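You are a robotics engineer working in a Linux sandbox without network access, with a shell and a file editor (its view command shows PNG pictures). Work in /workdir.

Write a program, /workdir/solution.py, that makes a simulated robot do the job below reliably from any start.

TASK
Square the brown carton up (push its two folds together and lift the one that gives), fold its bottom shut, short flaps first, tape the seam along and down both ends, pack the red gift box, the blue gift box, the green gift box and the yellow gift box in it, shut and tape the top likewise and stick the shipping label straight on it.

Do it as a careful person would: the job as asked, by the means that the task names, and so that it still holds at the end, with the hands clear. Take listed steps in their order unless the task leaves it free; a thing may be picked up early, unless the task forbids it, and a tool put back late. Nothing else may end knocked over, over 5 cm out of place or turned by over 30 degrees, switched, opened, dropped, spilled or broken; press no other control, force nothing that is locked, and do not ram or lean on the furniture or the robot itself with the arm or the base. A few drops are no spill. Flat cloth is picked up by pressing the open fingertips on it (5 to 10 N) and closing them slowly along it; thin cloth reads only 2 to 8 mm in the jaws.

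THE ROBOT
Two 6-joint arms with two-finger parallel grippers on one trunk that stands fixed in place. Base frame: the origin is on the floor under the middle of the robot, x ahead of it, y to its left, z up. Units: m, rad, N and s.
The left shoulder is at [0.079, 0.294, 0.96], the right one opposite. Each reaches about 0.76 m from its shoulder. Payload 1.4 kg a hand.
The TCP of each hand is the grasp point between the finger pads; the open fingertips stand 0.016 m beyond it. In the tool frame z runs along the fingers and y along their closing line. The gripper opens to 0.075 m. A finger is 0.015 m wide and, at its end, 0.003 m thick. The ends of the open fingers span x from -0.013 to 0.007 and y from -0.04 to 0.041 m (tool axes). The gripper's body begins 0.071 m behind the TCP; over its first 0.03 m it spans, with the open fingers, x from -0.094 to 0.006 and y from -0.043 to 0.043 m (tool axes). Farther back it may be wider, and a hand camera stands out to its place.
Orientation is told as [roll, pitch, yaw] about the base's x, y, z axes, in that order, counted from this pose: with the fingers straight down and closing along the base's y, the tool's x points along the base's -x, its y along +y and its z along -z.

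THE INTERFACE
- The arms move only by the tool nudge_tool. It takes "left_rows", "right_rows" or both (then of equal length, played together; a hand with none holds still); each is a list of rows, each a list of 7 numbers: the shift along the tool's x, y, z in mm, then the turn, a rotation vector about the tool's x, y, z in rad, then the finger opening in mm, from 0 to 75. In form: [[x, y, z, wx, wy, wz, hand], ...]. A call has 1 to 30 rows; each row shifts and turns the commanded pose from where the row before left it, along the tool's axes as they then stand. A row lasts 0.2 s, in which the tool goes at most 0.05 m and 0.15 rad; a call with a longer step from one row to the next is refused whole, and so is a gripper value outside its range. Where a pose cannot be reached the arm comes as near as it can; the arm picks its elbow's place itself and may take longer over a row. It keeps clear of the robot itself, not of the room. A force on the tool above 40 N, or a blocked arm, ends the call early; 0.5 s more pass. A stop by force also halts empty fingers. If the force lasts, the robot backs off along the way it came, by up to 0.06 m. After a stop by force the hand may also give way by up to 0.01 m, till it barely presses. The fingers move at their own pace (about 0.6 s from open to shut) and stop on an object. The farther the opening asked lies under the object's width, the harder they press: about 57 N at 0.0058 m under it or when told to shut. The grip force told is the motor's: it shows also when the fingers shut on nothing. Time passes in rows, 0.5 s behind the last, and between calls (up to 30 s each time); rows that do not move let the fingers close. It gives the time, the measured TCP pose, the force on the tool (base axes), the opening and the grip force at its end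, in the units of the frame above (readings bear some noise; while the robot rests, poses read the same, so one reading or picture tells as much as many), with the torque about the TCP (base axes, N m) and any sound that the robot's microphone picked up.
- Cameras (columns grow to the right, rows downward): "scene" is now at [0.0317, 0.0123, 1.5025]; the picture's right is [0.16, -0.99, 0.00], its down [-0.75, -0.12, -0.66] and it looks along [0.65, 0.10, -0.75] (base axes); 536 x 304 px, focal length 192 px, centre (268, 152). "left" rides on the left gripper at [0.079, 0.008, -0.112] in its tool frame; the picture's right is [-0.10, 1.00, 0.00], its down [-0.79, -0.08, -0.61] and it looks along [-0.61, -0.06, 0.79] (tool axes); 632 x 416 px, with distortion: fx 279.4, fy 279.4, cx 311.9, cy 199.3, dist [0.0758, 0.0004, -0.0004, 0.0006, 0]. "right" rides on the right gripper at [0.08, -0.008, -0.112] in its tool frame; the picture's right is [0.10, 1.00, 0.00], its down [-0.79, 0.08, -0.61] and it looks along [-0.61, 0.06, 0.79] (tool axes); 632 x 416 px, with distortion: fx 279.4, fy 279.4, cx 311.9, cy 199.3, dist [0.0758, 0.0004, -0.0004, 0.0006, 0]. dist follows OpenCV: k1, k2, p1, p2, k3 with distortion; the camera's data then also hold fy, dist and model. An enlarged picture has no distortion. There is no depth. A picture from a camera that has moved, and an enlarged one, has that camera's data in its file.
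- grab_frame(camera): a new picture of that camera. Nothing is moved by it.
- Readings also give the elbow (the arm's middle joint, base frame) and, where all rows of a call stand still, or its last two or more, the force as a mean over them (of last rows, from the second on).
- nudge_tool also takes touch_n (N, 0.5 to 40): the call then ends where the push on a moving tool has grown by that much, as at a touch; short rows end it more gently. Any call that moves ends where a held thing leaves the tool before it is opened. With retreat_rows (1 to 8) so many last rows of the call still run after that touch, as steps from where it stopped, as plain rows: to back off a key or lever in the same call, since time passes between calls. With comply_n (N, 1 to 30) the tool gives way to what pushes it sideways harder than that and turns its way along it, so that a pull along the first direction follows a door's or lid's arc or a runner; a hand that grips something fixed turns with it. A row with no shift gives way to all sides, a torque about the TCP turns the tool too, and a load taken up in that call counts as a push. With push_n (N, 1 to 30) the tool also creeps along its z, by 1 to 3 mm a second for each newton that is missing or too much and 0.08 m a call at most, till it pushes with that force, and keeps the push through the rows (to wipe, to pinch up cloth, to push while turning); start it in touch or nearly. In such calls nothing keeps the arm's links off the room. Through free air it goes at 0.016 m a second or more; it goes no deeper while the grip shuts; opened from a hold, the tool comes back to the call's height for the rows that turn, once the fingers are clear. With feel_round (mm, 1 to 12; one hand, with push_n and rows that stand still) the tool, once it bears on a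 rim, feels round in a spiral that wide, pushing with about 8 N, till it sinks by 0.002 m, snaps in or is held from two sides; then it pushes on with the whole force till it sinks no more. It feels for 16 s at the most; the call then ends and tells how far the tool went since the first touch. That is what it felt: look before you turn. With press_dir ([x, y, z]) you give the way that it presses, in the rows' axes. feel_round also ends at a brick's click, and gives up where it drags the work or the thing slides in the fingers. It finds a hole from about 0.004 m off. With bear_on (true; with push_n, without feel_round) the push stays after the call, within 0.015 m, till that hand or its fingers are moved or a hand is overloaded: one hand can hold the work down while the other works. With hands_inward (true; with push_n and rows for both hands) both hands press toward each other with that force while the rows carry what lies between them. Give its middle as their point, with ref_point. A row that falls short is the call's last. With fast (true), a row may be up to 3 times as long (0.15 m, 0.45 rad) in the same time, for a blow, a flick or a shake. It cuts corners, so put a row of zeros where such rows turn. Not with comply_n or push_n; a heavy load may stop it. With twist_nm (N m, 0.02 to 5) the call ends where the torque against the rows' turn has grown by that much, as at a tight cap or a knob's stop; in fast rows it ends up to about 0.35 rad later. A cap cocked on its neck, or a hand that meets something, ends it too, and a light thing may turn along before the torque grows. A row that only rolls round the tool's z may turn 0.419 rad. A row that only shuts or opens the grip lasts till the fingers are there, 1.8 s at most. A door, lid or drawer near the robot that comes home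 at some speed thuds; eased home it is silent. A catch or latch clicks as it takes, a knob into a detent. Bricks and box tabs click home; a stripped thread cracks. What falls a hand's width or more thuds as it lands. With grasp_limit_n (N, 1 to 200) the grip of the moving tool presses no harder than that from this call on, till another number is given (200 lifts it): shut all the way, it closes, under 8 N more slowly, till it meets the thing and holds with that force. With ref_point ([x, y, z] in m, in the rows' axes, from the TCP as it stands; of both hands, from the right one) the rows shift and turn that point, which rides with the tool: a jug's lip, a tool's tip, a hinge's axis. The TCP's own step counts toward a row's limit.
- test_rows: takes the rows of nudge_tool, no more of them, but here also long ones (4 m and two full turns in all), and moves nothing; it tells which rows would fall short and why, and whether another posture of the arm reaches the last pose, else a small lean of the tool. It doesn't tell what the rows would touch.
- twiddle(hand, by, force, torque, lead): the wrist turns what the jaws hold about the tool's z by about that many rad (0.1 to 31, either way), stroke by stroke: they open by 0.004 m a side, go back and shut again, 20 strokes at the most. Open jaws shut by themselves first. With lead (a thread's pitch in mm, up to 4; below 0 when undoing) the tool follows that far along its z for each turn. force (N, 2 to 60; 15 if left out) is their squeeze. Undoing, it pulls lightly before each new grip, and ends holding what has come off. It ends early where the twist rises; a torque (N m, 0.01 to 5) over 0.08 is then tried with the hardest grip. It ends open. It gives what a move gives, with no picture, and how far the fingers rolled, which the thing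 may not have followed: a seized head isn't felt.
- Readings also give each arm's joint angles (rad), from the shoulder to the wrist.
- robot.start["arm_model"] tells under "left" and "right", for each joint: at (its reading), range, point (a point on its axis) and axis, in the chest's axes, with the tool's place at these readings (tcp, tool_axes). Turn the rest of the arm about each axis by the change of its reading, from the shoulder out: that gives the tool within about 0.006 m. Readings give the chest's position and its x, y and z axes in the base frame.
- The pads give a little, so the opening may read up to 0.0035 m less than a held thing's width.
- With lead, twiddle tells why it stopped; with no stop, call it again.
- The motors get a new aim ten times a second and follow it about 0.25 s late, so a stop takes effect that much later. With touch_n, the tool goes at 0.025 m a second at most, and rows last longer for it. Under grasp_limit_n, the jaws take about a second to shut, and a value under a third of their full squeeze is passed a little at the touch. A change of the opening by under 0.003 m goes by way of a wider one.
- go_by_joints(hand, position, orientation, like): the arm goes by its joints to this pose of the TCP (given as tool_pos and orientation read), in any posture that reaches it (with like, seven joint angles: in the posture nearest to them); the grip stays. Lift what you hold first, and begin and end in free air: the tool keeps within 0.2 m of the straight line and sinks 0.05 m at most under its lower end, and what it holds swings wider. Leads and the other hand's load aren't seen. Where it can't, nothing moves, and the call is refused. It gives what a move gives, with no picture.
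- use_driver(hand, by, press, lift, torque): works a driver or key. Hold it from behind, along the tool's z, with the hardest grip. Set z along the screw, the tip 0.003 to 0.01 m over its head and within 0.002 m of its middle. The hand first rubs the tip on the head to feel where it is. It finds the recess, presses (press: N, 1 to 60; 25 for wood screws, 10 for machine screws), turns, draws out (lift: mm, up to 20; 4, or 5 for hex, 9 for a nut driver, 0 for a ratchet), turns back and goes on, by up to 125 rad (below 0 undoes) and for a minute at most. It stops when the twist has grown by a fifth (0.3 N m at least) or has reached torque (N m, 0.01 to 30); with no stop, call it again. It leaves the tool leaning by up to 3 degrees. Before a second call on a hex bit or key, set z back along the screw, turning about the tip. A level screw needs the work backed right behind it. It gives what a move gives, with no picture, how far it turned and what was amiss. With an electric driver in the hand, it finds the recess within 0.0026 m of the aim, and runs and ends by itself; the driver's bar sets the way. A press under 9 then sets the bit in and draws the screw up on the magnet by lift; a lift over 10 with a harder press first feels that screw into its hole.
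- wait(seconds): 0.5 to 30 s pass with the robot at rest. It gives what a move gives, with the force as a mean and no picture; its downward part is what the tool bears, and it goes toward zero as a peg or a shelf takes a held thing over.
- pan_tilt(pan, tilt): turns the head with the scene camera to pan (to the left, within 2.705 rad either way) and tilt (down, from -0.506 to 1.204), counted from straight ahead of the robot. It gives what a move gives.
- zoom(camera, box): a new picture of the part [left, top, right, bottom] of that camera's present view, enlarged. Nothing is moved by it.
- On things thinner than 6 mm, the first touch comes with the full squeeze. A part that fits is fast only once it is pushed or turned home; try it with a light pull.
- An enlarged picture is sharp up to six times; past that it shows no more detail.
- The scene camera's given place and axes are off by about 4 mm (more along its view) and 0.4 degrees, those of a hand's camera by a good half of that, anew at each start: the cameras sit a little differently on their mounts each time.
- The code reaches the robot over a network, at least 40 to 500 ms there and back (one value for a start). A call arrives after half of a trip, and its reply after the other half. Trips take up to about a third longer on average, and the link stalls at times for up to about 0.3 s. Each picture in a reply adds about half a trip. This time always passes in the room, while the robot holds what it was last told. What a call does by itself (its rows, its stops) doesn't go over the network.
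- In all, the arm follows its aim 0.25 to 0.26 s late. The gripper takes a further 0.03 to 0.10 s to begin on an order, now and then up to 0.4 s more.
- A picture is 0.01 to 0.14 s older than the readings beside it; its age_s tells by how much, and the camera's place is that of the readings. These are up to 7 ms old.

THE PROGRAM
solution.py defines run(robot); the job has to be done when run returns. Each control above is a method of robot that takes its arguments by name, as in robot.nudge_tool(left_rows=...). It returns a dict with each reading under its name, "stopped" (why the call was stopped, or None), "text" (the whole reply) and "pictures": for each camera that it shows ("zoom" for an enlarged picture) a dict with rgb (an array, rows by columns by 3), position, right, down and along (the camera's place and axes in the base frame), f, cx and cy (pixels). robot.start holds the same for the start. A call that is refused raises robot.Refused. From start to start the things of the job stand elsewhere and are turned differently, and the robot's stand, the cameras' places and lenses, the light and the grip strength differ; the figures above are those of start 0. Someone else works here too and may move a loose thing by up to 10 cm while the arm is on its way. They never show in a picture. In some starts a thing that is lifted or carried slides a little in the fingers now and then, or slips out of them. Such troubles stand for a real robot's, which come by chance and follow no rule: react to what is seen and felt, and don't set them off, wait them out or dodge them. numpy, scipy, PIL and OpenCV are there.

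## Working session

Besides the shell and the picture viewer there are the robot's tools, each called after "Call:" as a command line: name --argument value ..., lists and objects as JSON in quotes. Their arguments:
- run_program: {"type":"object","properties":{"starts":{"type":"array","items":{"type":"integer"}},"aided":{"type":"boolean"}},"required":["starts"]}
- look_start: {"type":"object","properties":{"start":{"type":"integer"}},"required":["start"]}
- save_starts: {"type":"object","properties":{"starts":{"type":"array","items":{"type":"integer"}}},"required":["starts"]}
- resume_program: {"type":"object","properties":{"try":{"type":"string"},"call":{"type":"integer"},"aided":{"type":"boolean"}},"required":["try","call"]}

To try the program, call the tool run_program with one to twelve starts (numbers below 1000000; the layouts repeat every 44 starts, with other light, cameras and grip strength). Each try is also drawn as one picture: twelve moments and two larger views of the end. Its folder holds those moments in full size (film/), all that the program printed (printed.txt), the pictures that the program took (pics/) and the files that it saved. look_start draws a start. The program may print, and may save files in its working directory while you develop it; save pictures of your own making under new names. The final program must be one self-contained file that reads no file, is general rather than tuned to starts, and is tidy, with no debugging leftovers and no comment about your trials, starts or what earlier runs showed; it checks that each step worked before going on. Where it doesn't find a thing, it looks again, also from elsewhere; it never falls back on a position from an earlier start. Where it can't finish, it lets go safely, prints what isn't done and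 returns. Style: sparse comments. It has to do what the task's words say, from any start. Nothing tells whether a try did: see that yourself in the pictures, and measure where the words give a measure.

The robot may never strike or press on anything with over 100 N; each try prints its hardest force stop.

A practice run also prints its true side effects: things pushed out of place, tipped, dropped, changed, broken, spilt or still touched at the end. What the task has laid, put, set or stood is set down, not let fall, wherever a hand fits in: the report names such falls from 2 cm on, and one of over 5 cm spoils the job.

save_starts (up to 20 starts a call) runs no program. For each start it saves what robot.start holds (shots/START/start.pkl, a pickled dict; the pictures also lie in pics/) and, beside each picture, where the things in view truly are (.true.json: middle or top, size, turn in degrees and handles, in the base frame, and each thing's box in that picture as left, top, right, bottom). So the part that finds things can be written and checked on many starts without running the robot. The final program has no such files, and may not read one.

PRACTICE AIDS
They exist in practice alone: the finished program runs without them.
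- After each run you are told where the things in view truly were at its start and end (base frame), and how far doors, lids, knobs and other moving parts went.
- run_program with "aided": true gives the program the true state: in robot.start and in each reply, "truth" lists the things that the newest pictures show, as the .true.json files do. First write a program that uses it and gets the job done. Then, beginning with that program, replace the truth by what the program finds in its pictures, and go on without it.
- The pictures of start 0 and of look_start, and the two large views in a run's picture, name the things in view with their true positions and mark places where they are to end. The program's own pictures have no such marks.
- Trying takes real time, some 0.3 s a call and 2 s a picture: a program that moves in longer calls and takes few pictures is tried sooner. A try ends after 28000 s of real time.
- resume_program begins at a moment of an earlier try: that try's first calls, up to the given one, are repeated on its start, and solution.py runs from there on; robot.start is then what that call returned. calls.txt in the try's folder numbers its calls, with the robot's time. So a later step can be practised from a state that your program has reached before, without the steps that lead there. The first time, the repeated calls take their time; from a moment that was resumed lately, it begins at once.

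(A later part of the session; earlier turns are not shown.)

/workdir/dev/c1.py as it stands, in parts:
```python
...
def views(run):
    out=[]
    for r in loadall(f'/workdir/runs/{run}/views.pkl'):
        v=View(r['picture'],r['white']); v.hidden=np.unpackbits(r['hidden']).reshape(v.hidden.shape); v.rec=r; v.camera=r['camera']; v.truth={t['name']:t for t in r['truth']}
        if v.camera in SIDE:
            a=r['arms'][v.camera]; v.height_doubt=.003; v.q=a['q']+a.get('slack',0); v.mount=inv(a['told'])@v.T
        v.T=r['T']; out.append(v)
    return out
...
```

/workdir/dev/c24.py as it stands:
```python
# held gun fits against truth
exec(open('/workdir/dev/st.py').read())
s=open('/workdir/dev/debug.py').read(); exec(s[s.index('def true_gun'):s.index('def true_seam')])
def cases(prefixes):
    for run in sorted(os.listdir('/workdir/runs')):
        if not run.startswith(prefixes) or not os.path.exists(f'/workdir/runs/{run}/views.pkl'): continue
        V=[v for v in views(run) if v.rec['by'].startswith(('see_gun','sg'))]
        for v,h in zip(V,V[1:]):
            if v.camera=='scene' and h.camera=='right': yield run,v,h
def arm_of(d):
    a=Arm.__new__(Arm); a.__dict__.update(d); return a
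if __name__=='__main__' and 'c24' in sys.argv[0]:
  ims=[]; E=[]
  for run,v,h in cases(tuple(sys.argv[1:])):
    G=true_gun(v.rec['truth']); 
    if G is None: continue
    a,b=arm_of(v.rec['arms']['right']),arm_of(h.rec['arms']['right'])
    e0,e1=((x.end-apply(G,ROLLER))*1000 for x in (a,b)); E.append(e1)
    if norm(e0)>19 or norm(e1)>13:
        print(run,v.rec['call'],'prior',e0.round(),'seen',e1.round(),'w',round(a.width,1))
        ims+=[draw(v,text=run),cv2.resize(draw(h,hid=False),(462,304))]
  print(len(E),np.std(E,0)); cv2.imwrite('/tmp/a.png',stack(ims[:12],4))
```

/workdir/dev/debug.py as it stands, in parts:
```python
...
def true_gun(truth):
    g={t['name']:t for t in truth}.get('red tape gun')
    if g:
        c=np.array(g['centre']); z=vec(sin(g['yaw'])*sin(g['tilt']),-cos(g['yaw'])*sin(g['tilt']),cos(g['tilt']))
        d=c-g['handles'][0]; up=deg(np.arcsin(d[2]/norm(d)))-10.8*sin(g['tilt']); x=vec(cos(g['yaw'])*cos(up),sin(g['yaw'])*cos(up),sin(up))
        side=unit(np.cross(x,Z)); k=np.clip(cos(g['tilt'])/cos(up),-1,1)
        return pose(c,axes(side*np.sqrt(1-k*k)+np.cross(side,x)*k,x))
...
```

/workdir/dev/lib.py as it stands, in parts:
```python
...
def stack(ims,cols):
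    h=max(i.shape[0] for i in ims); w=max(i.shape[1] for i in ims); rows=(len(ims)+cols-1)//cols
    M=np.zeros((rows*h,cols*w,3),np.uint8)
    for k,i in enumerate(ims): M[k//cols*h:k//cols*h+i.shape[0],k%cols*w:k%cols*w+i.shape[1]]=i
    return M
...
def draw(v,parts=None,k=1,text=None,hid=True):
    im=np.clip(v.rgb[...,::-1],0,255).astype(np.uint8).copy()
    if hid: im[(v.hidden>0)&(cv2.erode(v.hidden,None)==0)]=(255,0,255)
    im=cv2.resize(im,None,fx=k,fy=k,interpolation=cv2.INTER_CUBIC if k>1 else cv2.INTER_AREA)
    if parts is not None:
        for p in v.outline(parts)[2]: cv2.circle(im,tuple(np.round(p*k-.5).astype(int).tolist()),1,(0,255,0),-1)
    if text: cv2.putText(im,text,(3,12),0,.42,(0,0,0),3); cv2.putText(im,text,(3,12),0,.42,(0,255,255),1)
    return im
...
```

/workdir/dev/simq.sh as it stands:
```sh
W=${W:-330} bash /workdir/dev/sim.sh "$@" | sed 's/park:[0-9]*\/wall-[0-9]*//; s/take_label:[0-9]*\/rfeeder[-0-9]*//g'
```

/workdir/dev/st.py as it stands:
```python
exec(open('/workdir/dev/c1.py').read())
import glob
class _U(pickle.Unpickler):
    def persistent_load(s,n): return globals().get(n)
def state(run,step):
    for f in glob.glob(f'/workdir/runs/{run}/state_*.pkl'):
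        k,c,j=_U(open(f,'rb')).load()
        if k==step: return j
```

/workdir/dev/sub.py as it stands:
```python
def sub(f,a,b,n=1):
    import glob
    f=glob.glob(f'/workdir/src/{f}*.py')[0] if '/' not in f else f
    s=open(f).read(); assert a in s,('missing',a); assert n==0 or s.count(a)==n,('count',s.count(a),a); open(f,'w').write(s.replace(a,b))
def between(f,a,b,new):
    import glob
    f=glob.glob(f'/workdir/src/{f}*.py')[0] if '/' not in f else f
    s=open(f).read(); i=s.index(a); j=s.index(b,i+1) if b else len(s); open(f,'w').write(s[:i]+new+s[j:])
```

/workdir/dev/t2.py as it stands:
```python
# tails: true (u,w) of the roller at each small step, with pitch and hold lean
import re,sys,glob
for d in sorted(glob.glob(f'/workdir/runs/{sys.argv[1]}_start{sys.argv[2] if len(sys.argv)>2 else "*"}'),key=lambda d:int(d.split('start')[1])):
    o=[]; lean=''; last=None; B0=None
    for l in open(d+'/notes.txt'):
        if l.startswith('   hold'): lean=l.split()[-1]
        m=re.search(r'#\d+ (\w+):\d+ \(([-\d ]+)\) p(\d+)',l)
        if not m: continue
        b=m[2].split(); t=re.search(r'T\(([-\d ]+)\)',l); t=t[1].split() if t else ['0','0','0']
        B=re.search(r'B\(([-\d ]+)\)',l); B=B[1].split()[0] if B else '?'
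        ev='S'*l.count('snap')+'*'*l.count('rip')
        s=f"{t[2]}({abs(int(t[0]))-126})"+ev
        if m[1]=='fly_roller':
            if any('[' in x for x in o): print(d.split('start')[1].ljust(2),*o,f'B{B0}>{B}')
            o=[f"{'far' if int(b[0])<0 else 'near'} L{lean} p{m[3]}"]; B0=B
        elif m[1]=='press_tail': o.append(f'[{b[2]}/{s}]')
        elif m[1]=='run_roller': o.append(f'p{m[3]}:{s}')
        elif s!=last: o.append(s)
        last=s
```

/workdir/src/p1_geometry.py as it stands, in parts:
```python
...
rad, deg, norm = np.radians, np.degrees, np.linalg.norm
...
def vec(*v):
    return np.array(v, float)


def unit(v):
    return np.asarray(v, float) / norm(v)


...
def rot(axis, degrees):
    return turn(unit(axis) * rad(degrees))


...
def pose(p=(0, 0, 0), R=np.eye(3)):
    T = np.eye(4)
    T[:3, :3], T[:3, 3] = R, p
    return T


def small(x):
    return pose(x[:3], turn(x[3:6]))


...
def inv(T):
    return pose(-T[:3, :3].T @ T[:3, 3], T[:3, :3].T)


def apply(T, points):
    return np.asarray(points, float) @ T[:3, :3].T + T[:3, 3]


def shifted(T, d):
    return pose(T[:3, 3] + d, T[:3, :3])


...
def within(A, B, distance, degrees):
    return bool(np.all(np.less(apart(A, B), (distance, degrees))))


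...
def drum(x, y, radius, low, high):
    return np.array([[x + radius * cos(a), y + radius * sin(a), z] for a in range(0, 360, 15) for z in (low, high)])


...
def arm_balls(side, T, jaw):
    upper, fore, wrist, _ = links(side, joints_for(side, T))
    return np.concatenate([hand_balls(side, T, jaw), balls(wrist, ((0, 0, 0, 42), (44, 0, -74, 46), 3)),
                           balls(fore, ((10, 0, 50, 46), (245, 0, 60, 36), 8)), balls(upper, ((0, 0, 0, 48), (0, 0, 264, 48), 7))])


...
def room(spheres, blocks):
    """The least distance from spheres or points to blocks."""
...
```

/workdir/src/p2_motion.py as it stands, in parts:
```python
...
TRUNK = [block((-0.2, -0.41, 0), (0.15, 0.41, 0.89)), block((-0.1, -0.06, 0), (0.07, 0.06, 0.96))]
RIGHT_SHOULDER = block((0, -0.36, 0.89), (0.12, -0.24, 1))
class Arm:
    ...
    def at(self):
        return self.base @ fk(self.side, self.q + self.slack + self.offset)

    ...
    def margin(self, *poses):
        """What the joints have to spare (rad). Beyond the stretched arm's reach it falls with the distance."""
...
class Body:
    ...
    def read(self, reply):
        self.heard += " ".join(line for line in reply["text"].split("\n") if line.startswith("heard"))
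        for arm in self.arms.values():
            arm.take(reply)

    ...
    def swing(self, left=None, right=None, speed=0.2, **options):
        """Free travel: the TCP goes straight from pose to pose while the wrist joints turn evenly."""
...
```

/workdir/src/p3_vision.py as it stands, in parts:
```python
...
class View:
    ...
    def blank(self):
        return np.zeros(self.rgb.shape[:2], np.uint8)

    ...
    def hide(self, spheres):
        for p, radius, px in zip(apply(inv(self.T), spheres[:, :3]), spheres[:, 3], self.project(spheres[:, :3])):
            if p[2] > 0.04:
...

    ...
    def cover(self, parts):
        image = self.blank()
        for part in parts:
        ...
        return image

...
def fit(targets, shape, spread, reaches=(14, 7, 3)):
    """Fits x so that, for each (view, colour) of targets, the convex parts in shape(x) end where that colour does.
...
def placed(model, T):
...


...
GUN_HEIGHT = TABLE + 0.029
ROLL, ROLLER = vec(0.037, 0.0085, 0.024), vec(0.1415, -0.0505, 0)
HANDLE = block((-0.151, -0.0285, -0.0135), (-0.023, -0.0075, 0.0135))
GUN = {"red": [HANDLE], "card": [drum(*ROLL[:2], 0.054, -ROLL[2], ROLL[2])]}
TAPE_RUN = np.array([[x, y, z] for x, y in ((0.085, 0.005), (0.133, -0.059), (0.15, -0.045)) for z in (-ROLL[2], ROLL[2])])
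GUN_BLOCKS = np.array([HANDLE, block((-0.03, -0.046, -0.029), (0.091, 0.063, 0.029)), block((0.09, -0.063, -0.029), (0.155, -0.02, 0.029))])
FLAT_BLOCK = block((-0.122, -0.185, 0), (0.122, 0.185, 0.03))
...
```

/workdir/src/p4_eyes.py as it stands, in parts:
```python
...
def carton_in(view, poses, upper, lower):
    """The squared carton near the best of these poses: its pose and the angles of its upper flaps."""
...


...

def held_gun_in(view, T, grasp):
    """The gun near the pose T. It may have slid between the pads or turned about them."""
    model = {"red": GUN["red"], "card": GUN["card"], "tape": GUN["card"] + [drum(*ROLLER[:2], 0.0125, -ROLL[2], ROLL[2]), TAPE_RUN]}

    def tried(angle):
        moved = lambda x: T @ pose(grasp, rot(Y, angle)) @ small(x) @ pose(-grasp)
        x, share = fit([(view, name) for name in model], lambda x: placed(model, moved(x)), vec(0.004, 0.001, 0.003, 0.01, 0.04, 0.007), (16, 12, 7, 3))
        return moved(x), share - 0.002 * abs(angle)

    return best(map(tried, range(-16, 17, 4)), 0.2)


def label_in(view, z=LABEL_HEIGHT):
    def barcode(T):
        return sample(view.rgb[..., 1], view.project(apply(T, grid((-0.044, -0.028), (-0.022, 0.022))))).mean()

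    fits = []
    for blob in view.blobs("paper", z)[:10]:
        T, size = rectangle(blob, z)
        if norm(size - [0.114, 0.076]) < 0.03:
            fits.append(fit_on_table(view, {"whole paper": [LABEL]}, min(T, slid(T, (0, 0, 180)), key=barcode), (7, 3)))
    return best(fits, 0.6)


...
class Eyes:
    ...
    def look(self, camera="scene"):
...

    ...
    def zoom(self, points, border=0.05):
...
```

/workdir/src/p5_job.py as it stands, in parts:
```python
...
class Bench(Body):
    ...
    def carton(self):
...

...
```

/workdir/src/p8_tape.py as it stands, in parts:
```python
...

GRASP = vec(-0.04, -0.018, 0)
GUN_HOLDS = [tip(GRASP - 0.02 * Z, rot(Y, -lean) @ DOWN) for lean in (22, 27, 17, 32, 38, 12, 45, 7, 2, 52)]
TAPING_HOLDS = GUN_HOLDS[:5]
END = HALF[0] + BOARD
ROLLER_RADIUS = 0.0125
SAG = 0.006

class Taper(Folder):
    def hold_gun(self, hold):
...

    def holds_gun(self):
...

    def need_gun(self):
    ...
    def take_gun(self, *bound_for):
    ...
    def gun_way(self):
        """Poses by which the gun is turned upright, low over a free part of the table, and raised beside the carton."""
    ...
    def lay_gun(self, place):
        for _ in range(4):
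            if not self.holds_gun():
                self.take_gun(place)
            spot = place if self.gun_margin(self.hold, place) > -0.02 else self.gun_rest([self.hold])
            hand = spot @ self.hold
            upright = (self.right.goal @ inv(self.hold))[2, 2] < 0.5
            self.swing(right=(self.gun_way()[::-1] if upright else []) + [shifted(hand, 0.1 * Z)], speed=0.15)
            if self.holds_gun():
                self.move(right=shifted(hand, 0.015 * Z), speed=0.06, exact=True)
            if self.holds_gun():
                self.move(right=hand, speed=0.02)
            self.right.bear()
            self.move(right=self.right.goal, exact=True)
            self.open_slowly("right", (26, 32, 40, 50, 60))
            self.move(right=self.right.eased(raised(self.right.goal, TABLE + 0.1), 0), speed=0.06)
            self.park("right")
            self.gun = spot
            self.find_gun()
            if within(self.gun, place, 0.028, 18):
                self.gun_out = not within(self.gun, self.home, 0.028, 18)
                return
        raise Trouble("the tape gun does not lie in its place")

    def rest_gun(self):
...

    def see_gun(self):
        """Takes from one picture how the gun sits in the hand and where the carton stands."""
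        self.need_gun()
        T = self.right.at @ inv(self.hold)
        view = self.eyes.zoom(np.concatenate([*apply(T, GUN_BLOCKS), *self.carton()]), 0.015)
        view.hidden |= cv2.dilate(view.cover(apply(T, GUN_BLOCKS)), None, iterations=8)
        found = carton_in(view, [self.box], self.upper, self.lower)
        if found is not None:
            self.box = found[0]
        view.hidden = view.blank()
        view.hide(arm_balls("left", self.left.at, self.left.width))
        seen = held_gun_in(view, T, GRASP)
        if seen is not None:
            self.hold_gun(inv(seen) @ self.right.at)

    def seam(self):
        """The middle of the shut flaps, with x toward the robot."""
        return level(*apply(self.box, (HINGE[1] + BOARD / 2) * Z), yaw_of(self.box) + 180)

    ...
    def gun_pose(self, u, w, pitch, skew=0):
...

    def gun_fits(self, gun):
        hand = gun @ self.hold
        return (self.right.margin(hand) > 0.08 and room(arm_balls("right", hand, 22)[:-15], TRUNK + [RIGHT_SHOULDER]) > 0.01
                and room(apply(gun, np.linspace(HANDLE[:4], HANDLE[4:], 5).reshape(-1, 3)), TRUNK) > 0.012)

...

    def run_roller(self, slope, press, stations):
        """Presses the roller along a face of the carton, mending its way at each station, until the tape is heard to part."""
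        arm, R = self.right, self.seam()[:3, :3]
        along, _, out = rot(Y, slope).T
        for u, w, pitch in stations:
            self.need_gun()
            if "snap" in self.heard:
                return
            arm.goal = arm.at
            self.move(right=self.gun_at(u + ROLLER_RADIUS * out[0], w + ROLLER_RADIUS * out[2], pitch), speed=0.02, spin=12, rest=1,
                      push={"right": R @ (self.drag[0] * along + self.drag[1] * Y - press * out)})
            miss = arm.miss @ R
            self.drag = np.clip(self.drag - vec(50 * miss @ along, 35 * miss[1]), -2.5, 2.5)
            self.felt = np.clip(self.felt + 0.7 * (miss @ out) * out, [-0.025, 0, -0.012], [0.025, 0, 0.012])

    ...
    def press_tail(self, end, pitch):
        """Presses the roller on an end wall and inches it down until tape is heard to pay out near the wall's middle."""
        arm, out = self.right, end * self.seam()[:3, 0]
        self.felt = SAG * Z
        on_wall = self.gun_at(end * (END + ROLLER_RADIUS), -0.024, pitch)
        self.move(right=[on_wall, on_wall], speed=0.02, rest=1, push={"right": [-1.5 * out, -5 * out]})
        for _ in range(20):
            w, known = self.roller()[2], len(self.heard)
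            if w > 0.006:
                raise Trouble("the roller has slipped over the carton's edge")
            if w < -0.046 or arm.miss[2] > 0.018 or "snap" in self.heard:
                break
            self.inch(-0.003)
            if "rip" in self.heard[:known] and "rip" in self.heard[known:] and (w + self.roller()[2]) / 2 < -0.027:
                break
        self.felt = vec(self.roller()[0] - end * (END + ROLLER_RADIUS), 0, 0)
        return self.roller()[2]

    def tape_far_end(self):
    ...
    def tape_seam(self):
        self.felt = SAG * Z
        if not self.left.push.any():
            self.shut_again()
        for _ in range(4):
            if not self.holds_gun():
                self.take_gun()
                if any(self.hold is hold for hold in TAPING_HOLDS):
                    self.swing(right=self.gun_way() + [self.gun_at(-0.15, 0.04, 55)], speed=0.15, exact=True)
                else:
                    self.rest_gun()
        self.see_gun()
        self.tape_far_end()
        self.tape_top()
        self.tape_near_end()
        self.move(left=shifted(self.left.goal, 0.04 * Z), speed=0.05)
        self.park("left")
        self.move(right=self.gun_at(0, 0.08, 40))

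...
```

```bash
cd /workdir && cat > /tmp/e.py <<'E'
exec(open('/workdir/dev/sub.py').read())
sub('p4',"""share - 0.002 * abs(angle)

    return best(map(tried, range(-16, 17, 4)), 0.2)""","""share - 0.002 * min(abs(angle), 20)

    return best(map(tried, range(-12, 45, 4)), 0.2)""")
E
python3 /tmp/e.py
cat > dev/c25.py <<'E'
exec(open('/workdir/dev/c24.py').read())
E=[];import time
_best=best
def best(f,l):
    global S
    f=list(f); S=sorted([x[1] for x in f]); return _best(f,l)
for run,v,h in cases(tuple(sys.argv[1:])):
    G=true_gun(v.rec['truth'])
    if G is None: continue
    a,b,l=arm_of(v.rec['arms']['right']),arm_of(h.rec['arms']['right']),arm_of(v.rec['arms']['left'])
    # the hold from the points it was stored by
    H=min((pose(GRASP,rot(Y,-k))@pose(-GRASP)@GUN_HOLDS[0] for k in np.arange(-20,40,.5)),key=lambda H:norm(unit(apply(inv(H),ROLLER)-apply(inv(H),.015*X))-unit(a.push_at-a.weight_at)))
    T=a.at@inv(H); T=shifted(T,a.end-apply(T,ROLLER))
    v.hidden=v.blank(); v.hide(arm_balls('left',l.at,l.width)); t0=time.time()
    s=held_gun_in(v,T,GRASP)
    e0,e1=((x.end-apply(G,ROLLER))*1000 for x in (a,b)); e2=e0 if s is None else (apply(s,ROLLER)-apply(G,ROLLER))*1000; E.append([*e2,S[-1]])
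    if s is None or norm(e2)>12 or norm(e1)>13: print(run,v.rec['call'],e0.round(),e1.round(),s is not None and e2.round(),np.round(S[-3:],2),flush=True)
print(len(E),np.std(E,0),np.percentile(np.array(E)[:,3],(0,5,50)),time.time()-t0)
E
export OMP_NUM_THREADS=1; (python3 dev/c25.py 063 > /tmp/o1 &  python3 dev/c25.py 061 > /tmp/o2; wait); cat /tmp/o1 /tmp/o2
```

```text
063_start22 239 [-2. -9.  0.] [  1. -18.   2.] [-4. -2.  1.] [0.35 0.35 0.37]
063_start44 208 [12.  9.  1.] [13.  7. -1.] [13.  7. -1.] [0.3  0.41 0.43]
063_start44 262 [14. -3.  4.] [12.  4.  1.] [12.  4.  1.] [0.38 0.38 0.41]
063_start44 280 [10.  7.  2.] [12.  5. -1.] [12.  3.  1.] [0.45 0.47 0.48]
063_start47 464 [ 38. -77.  -6.] [ 19. -32.  -4.] [-10.   9.  13.] [0.27 0.28 0.29]
063_start67 265 [ 6.  1. -2.] [ 9. -8. -4.] [ 9. -9. -3.] [0.31 0.33 0.41]
063_start67 500 [ 52. -90.  -6.] [ 52. -90.  -6.] [ 1.  3. 14.] [0.19 0.21 0.24]
80 [5.104  3.5686 3.2199 0.0586] [0.235  0.3032 0.4267] 1.2053098678588867
061_start55 506 [ 26. -56.  -4.] [ 19. -36.  -5.] [ 19. -36.  -5.] [0.19 0.2  0.24]
061_start64 219 [ 9. -3.  0.] [ 12. -10.  -2.] [ 12. -10.  -2.] [0.43 0.45 0.45]
061_start64 256 [ 4. -7. -5.] [  7. -10.  -5.] [  7. -12.  -4.] [0.33 0.33 0.35]
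061_start64 478 [ 7. -2.  1.] [ 9. -8.  0.] [ 9. -8.  0.] [0.32 0.37 0.39]
061_start64 497 [ 8. -7.  1.] [ 9. -8. -1.] [ 9. -8. -1.] [0.45 0.46 0.48]
061_start64 515 [  6. -11.  -4.] [  8. -11.  -4.] [  7. -11.  -4.] [0.28 0.28 0.3 ]
61 [5.4465 5.2083 2.2547 0.0587] [0.2444 0.3216 0.4106] 1.2581312656402588
```

```bash
cd /workdir && cat > /tmp/e.py <<'E'
exec(open('/workdir/dev/sub.py').read())
between('p4',"def held_gun_in(","def label_in(",'''def held_gun_in(view, T, model, angles, reaches):
    """The gun near the pose T. It may have slid between the pads or turned about them."""
    def tried(angle):
        moved = lambda x: T @ pose(GRASP, rot(Y, angle)) @ small(x) @ pose(-GRASP)
        x, share = fit([(view, name) for name in model], lambda x: placed(model, moved(x)), vec(0.004, 0.001, 0.003, 0.01, 0.04, 0.007), reaches)
        return moved(x), share - 0.002 * abs(angle)

    seen = best(map(tried, angles), 0.2)
    return T if seen is None else seen


''')
sub('p3',"GUN_BLOCKS = ",'''GUN_WITH_TAPE = {**GUN, "tape": GUN["card"] + [drum(*ROLLER[:2], ROLLER_RADIUS, -ROLL[2], ROLL[2]), TAPE_RUN]}
GUN_BLOCKS = ''')
sub('p3',"ROLL, ROLLER = vec(0.037, 0.0085, 0.024), vec(0.1415, -0.0505, 0)\n","ROLL, ROLLER, GRASP = vec(0.037, 0.0085, 0.024), vec(0.1415, -0.0505, 0), vec(-0.04, -0.018, 0)\nROLLER_RADIUS = 0.0125\n")
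sub('p8_',"GRASP = vec(-0.04, -0.018, 0)\n","")
sub('p8_',"ROLLER_RADIUS = 0.0125\n","")
E
python3 /tmp/e.py
cat > dev/c25.py <<'E'
exec(open('/workdir/dev/c24.py').read())
E=[];import time
_best=best
def best(f,l):
    global S
    f=list(f); S=sorted([x[1] for x in f]); return _best(f,l)
lean=lambda H:deg(np.arctan2(H[0,2],-H[2,2]))
for run,v,h in cases(tuple(sys.argv[1:])):
    G=true_gun(v.rec['truth'])
    if G is None: continue
    a,b,l=arm_of(v.rec['arms']['right']),arm_of(h.rec['arms']['right']),arm_of(v.rec['arms']['left'])
    T=a.at@inv(GUN_HOLDS[0])
    v.hidden=v.blank(); v.hide(arm_balls('left',l.at,l.width)); t0=time.time()
    T1=held_gun_in(h,T,{'red':[HANDLE]},range(-10,46,5),(30,16,7,3)); s1=S[-1]
    s=held_gun_in(v,T1,GUN_WITH_TAPE,range(-6,7,3),(16,12,7,3))
    e0,e1,e2=((apply(x,ROLLER)-apply(G,ROLLER))*1000 for x in (T,T1,s)); E.append([*e0,*e1,*e2,S[-1],s1])
    if s1<.6 or norm(e2)>14 or norm(e1)>18 or norm(e0)>30: print(run,v.rec['call'],e0.round(),e1.round(),e2.round(),np.round([s1,S[-1]],2),np.round([lean(inv(x)@a.at) for x in (G,T1,s)]),flush=True)
print(len(E),np.mean(E,0).round(1),np.std(E,0).round(1),np.percentile(np.array(E)[:,-2:],(0,5,50),axis=0).T,time.time()-t0)
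E
export OMP_NUM_THREADS=1; (python3 dev/c25.py 063 > /tmp/o1 2>&1 &  python3 dev/c25.py 061 > /tmp/o2 2>&1; wait); tail -n 22 /tmp/o1 /tmp/o2
```

```text
==> /tmp/o1 <==
063_start22 220 [-1. -4.  3.] [  2. -14.   4.] [  4. -19.   2.] [0.99 0.47] [21. 19. 17.]
063_start22 508 [ -8. -11.   4.] [ -2. -21.   3.] [ -0. -10.  -2.] [0.99 0.4 ] [23. 20. 21.]
063_start44 208 [12.  9.  1.] [12. 10.  2.] [13.  8. -1.] [0.95 0.42] [22. 22. 22.]
063_start45 240 [-8.  5.  3.] [-10.  14.   4.] [-6. -2.  5.] [0.9  0.43] [21. 25. 20.]
063_start47 464 [ 38. -77.  -6.] [ 22. -33.  -8.] [ 13. -13.  -6.] [0.57 0.46] [43. 35. 41.]
063_start67 500 [ 52. -90.  -6.] [ 21. -17.  -1.] [11.  3. -4.] [0.68 0.74] [49. 44. 49.]
80 [ 1.2 -1.9  0.7  1.8 -2.5  0.2  1.7 -0.9 -0.2  0.4  1. ] [ 8.9 14.1  3.8  6.   7.1  3.8  4.9  4.3  2.9  0.1  0.1] [[0.2769 0.3262 0.4364]
 [0.5652 0.899  0.9781]] 0.6123363971710205

==> /tmp/o2 <==
061_start29 240 [-0. -8.  0.] [-0. -7. -1.] [  1. -17.   0.] [0.98 0.41] [22. 22. 19.]
061_start55 506 [ 26. -56.  -4.] [ 32. -70.  -4.] [ 32. -70.  -4.] [0.67 0.16] [34. 18. 18.]
061_start64 256 [ 5. -4. -8.] [  6. -10.  -8.] [  9. -10.  -7.] [0.96 0.34] [22. 21. 21.]
061_start64 515 [ 4. -5. -6.] [ 4. -3. -6.] [  9. -11.  -6.] [0.92 0.3 ] [22. 23. 21.]
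061_start70 216 [2. 1. 1.] [ 5. -8. -0.] [  8. -15.  -0.] [0.99 0.37] [21. 20. 18.]
061_start70 234 [-4. -1. -5.] [  0. -11.  -6.] [  5. -12.  -9.] [0.99 0.37] [21. 20. 20.]
61 [-0.5 -1.7 -1.4  0.6 -4.  -1.9  1.4 -5.9 -1.3  0.4  1. ] [ 5.6  8.   2.9  6.1 10.4  2.9  6.2  9.2  2.8  0.1  0.1] [[0.1564 0.3162 0.407 ]
 [0.6729 0.88   0.9767]] 0.637362003326416
```

```bash
cd /workdir && cat > /tmp/e.py <<'E'
exec(open('/workdir/dev/sub.py').read())
between('p4',"def held_gun_in(","def label_in(",'''def held_gun_in(view, T, model, angles, depths, reaches):
    """The gun near the pose T. It may have slid between the pads or turned about them."""
    def tried(angle, depth):
        moved = lambda x: T @ pose(GRASP - depth * Z, rot(Y, angle)) @ small(x) @ pose(-GRASP)
        x, share = fit([(view, name) for name in model], lambda x: placed(model, moved(x)), vec(0.004, 0.001, 0.003, 0.01, 0.04, 0.007), reaches)
        return moved(x), share - 0.002 * abs(angle) - 2 * depth

    seen = best([tried(angle, depth) for angle in angles for depth in depths], 0.2)
    return T if seen is None else seen


''')
E
python3 /tmp/e.py
sed -i 's/range(-10,46,5),(30/range(0,41,8),(0,.01,.02),(30/; s/range(-6,7,3),(16/range(-8,9,4),[0],(16/; s/for x in (G,T1,s)\]),flush/for x in (G,T1,s)]),[(apply(inv(x)@a.at,FINGERTIP)*1000).round().tolist() for x in (G,T1)],flush/' dev/c25.py
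export OMP_NUM_THREADS=1; (python3 dev/c25.py 063 > /tmp/o1 2>&1 &  python3 dev/c25.py 061 > /tmp/o2 2>&1; wait); tail -n 22 /tmp/o1 /tmp/o2
```

```text
==> /tmp/o1 <==
063_start21 261 [-5.  7. -3.] [-8. 19. -2.] [ 0.  0. -2.] [0.93 0.38] [21. 25. 21.] [[-39.0, -20.0, -26.0], [-39.0, -18.0, -18.0]]
063_start21 472 [ 2. -0. 11.] [-4. 14. 11.] [0. 5. 7.] [0.93 0.42] [24. 26. 24.] [[-49.0, -16.0, -24.0], [-38.0, -19.0, -18.0]]
063_start44 208 [12.  9.  1.] [12. 10.  2.] [13.  7. -1.] [0.95 0.4 ] [22. 22. 22.] [[-35.0, -11.0, -24.0], [-40.0, -18.0, -20.0]]
063_start45 212 [-5.  3.  6.] [-8. 16.  6.] [-1. -4.  3.] [0.88 0.4 ] [21. 25. 19.] [[-48.0, -22.0, -21.0], [-40.0, -19.0, -17.0]]
063_start47 464 [ 38. -77.  -6.] [ 12. -15.  -4.] [ 2.  2. -1.] [0.78 0.68] [43. 40. 45.] [[-42.0, -20.0, -1.0], [-42.0, -19.0, -9.0]]
063_start67 265 [5. 2. 0.] [6. 1. 0.] [ 11. -12.  -2.] [1.   0.41] [22. 22. 18.] [[-39.0, -15.0, -19.0], [-40.0, -18.0, -20.0]]
063_start67 500 [ 52. -90.  -6.] [ 22. -18.  -1.] [11.  3. -4.] [0.64 0.72] [49. 44. 50.] [[-43.0, -14.0, -2.0], [-41.0, -18.0, -12.0]]
80 [ 1.2 -1.9  0.7  0.6  0.6  0.4  1.5 -0.7  0.1  0.4  0.9] [ 8.9 14.1  3.8  6.   6.4  3.9  4.9  3.7  3.   0.1  0.1] [[0.2713 0.3214 0.4206]
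 [0.6403 0.8695 0.9487]] 1.0244700908660889

==> /tmp/o2 <==
061_start55 506 [ 26. -56.  -4.] [ 3. -6. -1.] [ 1. -2. -3.] [0.9 0.6] [34. 34. 35.] [[-38.0, -22.0, 3.0], [-37.0, -18.0, -3.0]]
061_start64 219 [ 9. -3.  0.] [ 9. -2. -1.] [ 11. -10.  -2.] [0.92 0.45] [22. 23. 20.] [[-36.0, -14.0, -13.0], [-41.0, -17.0, -22.0]]
061_start64 256 [ 5. -4. -8.] [ 7. -5. -9.] [ 9. -9. -7.] [0.95 0.33] [22. 22. 22.] [[-32.0, -19.0, -14.0], [-41.0, -17.0, -23.0]]
061_start64 504 [ 4. -1. -2.] [-3. 16. -1.] [-3. 16.  1.] [0.84 0.26] [22. 27. 27.] [[-37.0, -16.0, -17.0], [-38.0, -17.0, -18.0]]
061_start64 515 [ 4. -5. -6.] [ 4. -3. -6.] [  9. -11.  -6.] [0.92 0.29] [22. 23. 21.] [[-34.0, -19.0, -15.0], [-40.0, -17.0, -23.0]]
61 [-0.5 -1.7 -1.4 -0.6 -0.5 -1.8  0.8 -4.2 -1.1  0.4  0.9] [5.6 8.  2.9 4.4 5.3 3.  4.7 4.4 2.6 0.1 0. ] [[0.2562 0.3273 0.4158]
 [0.8261 0.875  0.95  ]] 1.9140362739562988
```

```bash
cd /workdir && cat > /tmp/e.py <<'E'
exec(open('/workdir/dev/sub.py').read())
between('p8_',"    def see_gun(","    def seam(",'''    def check_hold(self):
        """The hand's camera shows whether the gun has slid in the fingers since it was taken up."""
        T = self.right.at @ inv(self.hold)
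        seen = held_gun_in(self.eyes.look("right"), T, {"red": [HANDLE]}, range(0, 41, 8), (0, 0.01, 0.02), (30, 16, 7, 3))
        if self.holds_gun() and not within(seen, T, 0.018, 8):
            self.hold_gun(inv(seen) @ self.right.at)

    def see_seam(self):
        self.need_gun()
        gun = apply(self.right.at @ inv(self.hold), GUN_BLOCKS)
        view = self.eyes.zoom(np.concatenate([*gun, *self.carton()]), 0.015)
        view.hidden |= cv2.dilate(view.cover(gun), None, iterations=8)
        found = carton_in(view, [self.box], self.upper, self.lower)
        if found is not None:
            self.box = found[0]
        return view

    def see_gun(self):
        """Takes from one picture where the carton stands and how the gun sits in the hand."""
        view = self.see_seam()
        view.hidden = view.blank()
        view.hide(arm_balls("left", self.left.at, self.left.width))
        seen = held_gun_in(view, self.right.at @ inv(self.hold), GUN_WITH_TAPE, range(-12, 17, 4), [0], (16, 12, 7, 3))
        self.hold_gun(inv(seen) @ self.right.at)

''')
between('p8_',"    def gun_fits(","    def run_roller(",'''    def gun_leeway(self, gun):
        hand, handle = gun @ self.hold, apply(gun, np.linspace(HANDLE[:4], HANDLE[4:], 5).reshape(-1, 3))
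        return min((self.right.margin(hand) - 0.08) / 6, room(arm_balls("right", hand, 22)[:-15], TRUNK + [RIGHT_SHOULDER]) - 0.01, room(handle, TRUNK) - 0.012)

    def gun_at(self, u, w, pitch):
        """The hand's pose that puts the roller so far along the seam and so high, with the pitch as near as the arm allows."""
        tight = []
        for more, skew in sorted(itertools.product(range(-20, 21, 2), range(-6, 7, 2)), key=lambda c: c[0] ** 2 + 1.3 * c[1] ** 2):
            gun = self.gun_pose(u, w, pitch + more, skew)
            if (leeway := self.gun_leeway(gun)) > 0:
                return gun @ self.hold
            tight.append((gun, leeway - abs(more) / 2000))
        return best(tight, -np.inf) @ self.hold

''')
sub('p8_',"""[-1.5 * out, -5 * out]})
""","""[-1.5 * out, -5 * out]})
        self.see_seam()
""")
between('p8_',"        for _ in range(4):\n            if not self.holds_gun():\n                self.take_gun()\n","        self.tape_far_end()",'''        well_held = lambda: self.holds_gun() and any(self.hold is hold for hold in TAPING_HOLDS)
        for _ in range(5):
            if self.holds_gun():
                self.rest_gun()
            self.take_gun()
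            if well_held():
                self.swing(right=self.gun_way() + [self.gun_at(-0.15, 0.04, 55)], speed=0.15, exact=True)
                self.check_hold()
            if well_held():
                break
        self.see_gun()
''')
E
python3 /tmp/e.py; cat dev/sim2.py; python3 dev/t2.py 063 | cut -c1-200
```

```text
J.see_gun=lambda s:(True,True)
def _tg(s,*a): s.busy='gun'; s.robot.log+='T'; return Job.take_gun(s,*a)
J.take_gun=_tg
def _pg(s,p): Job.lay_gun(s,p); s.busy=None
J.lay_gun=_pg
_send=J.send
def _s2(s,rows,**o):
    r=s.robot; c=caller()
    if s.right.weight>1 and 'right' in rows:
        L=arm_balls('left',s.left.goal,s.left.width)
        for T in s.right.trace[::2]:
            g=T@inv(s.hold); B=apply(g,GUN_BLOCKS); P=np.concatenate([B.reshape(-1,3),B.mean(1)])
            chk={'Gtrunk':room(P,TRUNK)-.005,'Gleft':room(L,B)-.01,'Gtable':P[:,2].min()-TABLE+.003,'Gfit':room(P,s.fittings()[3:])-.005,'Gself':room(arm_balls('right',T,22)[-15:],B)-.01}
            if not c.startswith(('run_r','fly','inch','press_t')): chk['Gbox']=room(P,s.carton())-.01
            for k,v in chk.items():
                if v<0 and v<r.bad.get((c,k),9): r.bad[c,k]=v
    s.heard+=' rip'*bool(c.startswith('run_r') or c.startswith('inch') and (s.roller()[2]<-.04 or s.roller()[2]>-.02))+' snap'*bool(c.startswith('run_r') and (s.right.goal@inv(s.hold))[2,0]<-sin(52) and s.right.goal[0,3]<.3)
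    return _send(s,rows,**o)
J.send=_s2
J.spy=lambda *a:None
J.holds_gun=lambda s:s.right.jaw<15 and s.busy=='gun'
21 far L22 p76 [-24/-29(-2)*] -32(0) -36(0) -39(-2) -47(-2)* -48(-3) -39(-3)* -30(-2) -24(-2) -16(-3)* B400>400
21 near L21 p39 [-16/-18(2)*] -20(0)* -25(2) -26(1) -28(-1) -30(0) -34(1) -37(0) -38(1) -41(1)* p41:-39(-1)* p45:-39(-1) p50:-39(3)S* B401>401
21 far L24 p72 [-18/-23(-1)*] -44(1)* -41(1) -41(-1) -42(-1) -45(1) -48(0)S* -46(1)S* -41(0) -33(0)* -28(1) -16(0)* B416>416
21 near L24 p40 [-14/-14(1)*] -17(1) -21(1) -22(2)* -25(0) -29(0) -32(1) -36(2) -36(-1) -40(1)* p42:-37(0)* p46:-37(0) p50:-38(4)S B416>416
22 far L20 p76 [-26/-27(0)*] -28(0) -28(-1) -28(-2) -31(-1) -34(-3) -38(-1) -41(-1)* -41(-2) -37(-3)* -30(-1) -21(-2) -13(0)* B387>386
22 near L20 p39 [-17/-19(2)] -24(0)* -27(1) -29(1) -32(1) -35(2) -38(1) -39(0) -40(1) -42(1)* p42:-40(1)* p46:-39(0) p49:-38(2)S B389>389
22 far L22 p76 [-32/-35(0)*] -34(-1) -33(1) -33(-1) -33(0) -33(-1) -37(-1) -51(0)S** -48(1) -40(-1)S* -35(1)* -27(-1) -21(-1) B402>402
22 near L23 p42 [-16/-17(0)*] -21(0) -24(0) -27(0) -30(0) -34(0) -36(0) -39(0)* p44:-37(1) p46:-36(-1) p50:-36(2)S B402>402
44 far L22 p74 [-28/-26(-1)*] -25(-2) -24(-2) -30(-2) -32(-3) -35(-3) -38(-1) -39(-1)* -37(-3)* -34(-3) -26(-3) -15(-3) -11(-3) B385>379
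44 far L25 p73 [-20/-20(-2)*] -31(-2) -31(-1) -33(-1) -38(-2) -41(-2)* -41(-1) -34(-1)* -27(-2) -19(-3)* -11(-3) B387>386
45 far L20 p75 [-18/-25(-3)*] -27(-1) -30(-1) -31(-2) -36(-2) -38(0) -41(-2)* -46(-3) -39(-3) -30(-2)* -23(-1) -16(-1)* -16(-1) -0(-1) B383>383
45 near L21 p40 [-21/-27(1)*] -29(1) -31(1) -34(2) -37(0) -41(1)* p42:-39(0) p46:-39(2)* p50:-37(1)S B385>385
45 far L21 p73 [-20/-19(0)*] -22(0)* -22(0) -21(1) -22(0) -29(2) -29(1) -31(1) -30(0) -33(0) -36(0) -40(-1)* -43(0) -49(1)S* -40(0)S* -34(-2)* -26(1) -22(-1) -15(0)* -6(-1) B401>401
45 near L21 p38 [-18/-18(0)*] -24(0)* -27(0) -30(0) -33(0) -36(0) -39(0) -42(0) -45(0) -48(0) -50(-1) p45:-53(0)S* B401>401
47 far L25 p73 [-14/-15(-1)*] -20(-2)* -26(-1) -30(-2) -34(-3) -39(-1) -42(-1)* -38(-3)* -32(-3) -30(-2) -17(-2)* -12(-2) B390>390
47 near L24 p40 [-19/-26(2)] -28(3)* -31(2) -34(2) -35(1) -39(0) -42(1)* p42:-43(2) p46:-41(2) p50:-41(2)S B391>392
47 far L36 p71 [-18/-20(-1)] -26(-1) -29(-1) -33(-2) -36(-3) -41(-2) -44(-2) -48(0) -46(-2) -37(-2) -31(-1) -25(-4) -18(-1) B412>412
47 far L23 p73 [-25/-25(0)*] -25(0) -28(0) -30(2) -32(1) -35(2) -38(1) -40(0)* -39(1)* -34(1) -27(-1) -20(-1)* -12(1) B413>413
47 near L21 p41 [-19/-22(1)*] -23(1) -25(0) -26(0) -30(0) -34(0) -36(0) -40(0) -43(0) -46(0) -49(1) -53(2) p42:-53(2)S* B413>413
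49 far L20 p75 [-16/-18(0)*] -26(-1)* -28(-1) -31(-1) -34(-1) -37(0) -41(0)* -40(-1) -29(-1)* -23(0) -17(-2)* -12(-4) B381>379
49 near L22 p39 [-16/-17(1)] -19(2)* -21(1)* -23(1) -26(1) -28(0) -32(2) -35(1) -38(1) -42(1)* p42:-41(1) p46:-41(2)S B381>381
49 far L19 p73 [-20/-20(-1)*] -32(0) -33(-2) -34(-1) -34(-2) -35(-1) -40(-1) -42(-1)* -37(-2)* -37(0) -25(-2) -18(-3)* -13(0) B396>396
49 near L21 p44 [-12/-8(0)*] -14(1) -17(1) -20(-1) -23(-1)* -26(-1) -31(1) -32(0) -37(1) -38(-1) -41(0) -46(-1)* p44:-45(0) p46:-44(0)S B396>396
60 far L22 p79 [-24/-24(-1)*] -26(-2) -27(-2) -33(0) -34(-3) -38(0) -41(-2)* -39(-1)* -31(-1) -25(-1) -18(-1)* -13(-3) B393>393
60 near L22 p39 [-22/-29(0)*] -30(0) -34(0) -37(0) -40(1) -41(1)* p43:-44(2) p47:-41(1) p51:-40(3)S B393>393
60 far L20 p74 [-22/-24(0)*] -37(-1) -39(-1) -46(-1)* -33(-2)* -26(0) -22(-1) -13(0)* B416>416
60 near L21 p41 [-18/-23(1)*] -24(0) -27(1) -29(0) -34(1) -37(1) -40(1) -43(1)* p43:-41(-1) p47:-40(0) p50:-39(2)S B416>416
62 far L20 p76 [-21/-20(0)*] -23(-3) -27(0) -32(-3) -30(-3) -34(-3) -37(0) -42(-2)* -44(0) -37(0)* -32(-3) -25(-1) -17(-1)* -10(0) B390>389
62 near L21 p39 [-16/-18(2)] -19(1)* -23(1)* -26(1) -27(0) -30(1) -35(2) -36(0) -40(1) -43(1)* p43:-43(-1) p47:-42(1) p50:-40(2)S B391>391
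62 far L21 p73 [-18/-18(0)*] -31(-1)* -29(-1) -28(1) -29(0) -32(-1) -32(0) -36(-1) -40(-1) -44(-2)* -42(-2) -35(0)* -29(0) -20(0) -15(2)* B405>405
62 near L21 p41 [-11/-9(0)*] -12(1) -14(2) -15(0) -17(1) -20(1) -25(2) -27(0) -31(1) -32(0) -36(-1) -39(1) -43(1) -45(0) p44:-43(0)* p46:-43(1) p50:-42(2)S B405>405
67 far L21 p75 [-17/-17(0)*] -32(-2)* -31(0) -33(0) -38(-3) -38(0) -41(-1)* -41(-1) -33(-2)* -24(-1) -17(-2)* -14(-2) -0(-2) B384>374
67 near L22 p38 [-17/-18(2)] -21(0)* -26(1) -30(0) -31(-1) -34(1) -36(-1) -39(0) -41(1)* p43:-46(0) p47:-45(0)S B376>376
67 far L22 p75 [-25/-12(-9)] -29(-8) -16(-8) -21(-8) -27(-8) -31(-9) -33(-8) -38(-7) -32(-8) -26(-7) -19(-7) -14(-7) -4(-7) B398>398
67 far L26 p73 [-24/-27(1)*] -29(-2) -29(-1) -35(-1) -39(-2) -42(0)* -37(-1)* -32(1) -28(0) -17(-1)* -11(-1) B398>398
67 near L25 p43 [-14/-11(1)*] -14(-1) -18(1) -21(1)* -23(0) -25(0) -28(0) -33(0) -35(1) -40(1) -44(1)* p44:-41(1) p47:-40(1)S* B398>398
68 far L21 p74 [-19/-21(-1)*] -33(-2) -26(-1) -30(-1) -40(-1)* -34(-1)* -28(-2) -21(0) -13(0)* -7(-2) B379>378
68 near L20 p39 [-14/-10(2)*] -12(0) -15(2) -16(1) -19(0)* -24(2) -27(1) -28(0) -30(0) -34(1) -37(1) -40(1) -44(1) p42:-44(2)* p46:-43(0) p50:-42(3)S B379>381
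68 far L22 p76 [-23/-24(1)*] -38(0)* -23(0) -16(0)* -9(1) B403>402
68 near L21 p41 [-17/-13(0)*] -15(0) -16(1) -18(1) -21(1) -22(-1) -25(-1) -29(-1) -31(0) -34(-1) -38(0) -42(2) -45(0) p42:-43(0)* p46:-43(0)S B403>403
```

```bash
cd /workdir && sed -i 's/^J.see_gun=lambda s:(True,True)/J.see_gun=J.see_seam=J.check_hold=lambda s:None/' dev/sim2.py; bash dev/simq.sh 0 11 16 21; ls runs/063_start45/film; rm -f /tmp/a.png; cat > /tmp/v.py <<'E'
exec(open('/workdir/dev/st.py').read())
ims=[]
for n in (45,47,62,67,21,22):
    V=[v for v in views(f'063_start{n}') if v.camera=='scene']
    v=[v for v in V if v.rec['by'].startswith(('press_label','find_box'))][-1]
    ims.append(draw(v,hid=False,text=f"{n} {v.rec['by']}"))
cv2.imwrite('/tmp/a.png',stack(ims,3))
E
python3 /tmp/v.py; cat src/p8z_label.py
```

```text
0 [ 0.42 -0.07] rg []TrbgyT 1043s 382c cpu10   
11 [0.37 0.08] Tgbry []TrbgyTT 1187s 446c cpu12  roll:150/lmargin14 inch:192/Gfit-1 
16 [ 0.42 -0.07] Tyg []TrbgyTT 1132s 424c cpu12    
21 [ 0.4  -0.07] yG ['green']GgTrbgyT 1079s 394c cpu13   start_long_flap:270/arms11  
00_0s.png
01_57s.png
02_88s.png
03_121s.png
04_193s.png
05_271s.png
06_429s.png
07_562s.png
08_697s.png
09_862s.png
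10_1013s.png
11_1168s.png


# ---------------------------------------------------------------- the label

class Labeller(Taper):
    def pinch(self, T, tilt, back=0.0, up=0.0):
        return T @ tip(PINCH + [-back, 0, up], rot(Y, tilt) @ rot(Z, self.skew) @ axes(X, -Y))

    def room_at_label(self, tilt, blocks):
        return min(room(arm_balls("right", self.pinch(self.label, tilt, back, 0.008), 40), blocks) for back in (0, 0.04))

    def take_label(self):
        def margin(tilt):
            return self.right.margin(*(pinch(T, tilt, back) for back in (-0.004, 0.04)))

        def ease(tilt):
            return min(self.room_at_label(tilt, [*self.carton(), *apply(self.gun, GUN_BLOCKS)]) - 0.012, margin(tilt) / 10 - 0.01, 0)

        self.find_label()
        T, pinch = self.label, self.pinch
        # The fingers come in askew only where the arm cannot line up with the label.
        for self.skew in (0, 10, -10, 20, -20, -30, 30):
            if max(margin(14), margin(22)) > 0.05:
                break
        for _ in range(2):
            if (free := self.room_at_label(18, self.carton())) < 0.008:
                self.push_box("right", 1, 0.035 - free, 0.045)
                self.find_box()
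        tilt = max((18, 22, 14, 26, 30), key=ease)
        self.hop(TABLE + 0.21, right=pinch(T, tilt, 0.04, 0.01), jaw=40, exact=True, grasp_limit_n=200)
        self.move(right=pinch(T, tilt, 0, 0.005), speed=0.03, exact=True)
        self.settle("right", tolerance=0.004)
        self.grip("right", 0)
        self.move(right=[pinch(T, tilt, 0.03, 0.02), pinch(T, tilt + 2, 0.05, 0.09)], speed=0.03)

    def label_place(self):
        return self.box @ pose([0, -0.027, HINGE[1] + BOARD / 2])

    def dab(self, x, y, up=0.0):
        return self.label_place() @ resting([x, y, up], rot(X, -35) @ axes(-Z, Y))

    def bring_label(self):
        """Brings the label over the carton. Gives the place to aim at, which makes up for how it sits in the fingers."""
        for _ in range(4):
            if not self.label_out:
                self.park()
                self.find_box()
                self.take_label()
                self.label_out = True
            self.hop(TABLE + 0.2, right=self.pinch(self.label_place(), 22, -0.015, 0.085), speed=0.12, exact=True)
            self.confirm_box()
            meant = level(*self.right.end, yaw_of(self.box)) @ pose(-PINCH)
            seen = held_label_in(self.eyes.zoom(meant[:3, 3] - 0.03 * Z, 0.09), meant)
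            if seen is not None:
                return self.label_place() @ inv(seen) @ meant
            self.label_out = False
        raise Trouble("the label does not come off its feeder")

    def lay_label(self):
        T, pinch = self.bring_label(), self.pinch
        self.move(right=[pinch(T, 22, -0.015, up) for up in (0.08, 0.052)], speed=0.03)
        self.move(right=[pinch(T, 27, -0.007, 0.033), pinch(T, 32, -0.003, 0.016)], speed=0.02, exact=True)
        self.hop(TABLE + 0.2, left=self.dab(0.028, 0, 0.02), jaw=35)
        self.move(left=self.dab(0.028, 0), speed=0.03, push={"left": -5 * Z}, rest=2)
        self.grip("right", 12)
        self.label_out = False
        self.move(right=pinch(T, 32, 0.03, 0.02), speed=0.015)
        self.move(right=pinch(T, 40, 0.04, 0.08))
        self.park("right")
        self.move(left=self.dab(0.028, 0, 0.015), speed=0.04)

    def press_label(self):
        self.hop(TABLE + 0.115, left=self.dab(0.028, 0, 0.015), jaw=35)
        for x, y in itertools.product((0.028, -0.028), (0, -0.026, 0.026)):
            self.move(left=[self.dab(x, y, up) for up in (0.015, 0, 0, 0.015)], speed=0.04, push={"left": [0 * Z, -5 * Z, -7 * Z, 0 * Z]})
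        self.park("left")
        self.find_box()
        place = self.label_place()
        seen = label_in(self.eyes.zoom(place[:3, 3], 0.1), place[2, 3])
        if seen is None or not within(seen, place, 0.03, 6):
            raise Trouble("the label does not lie straight on the carton")
```

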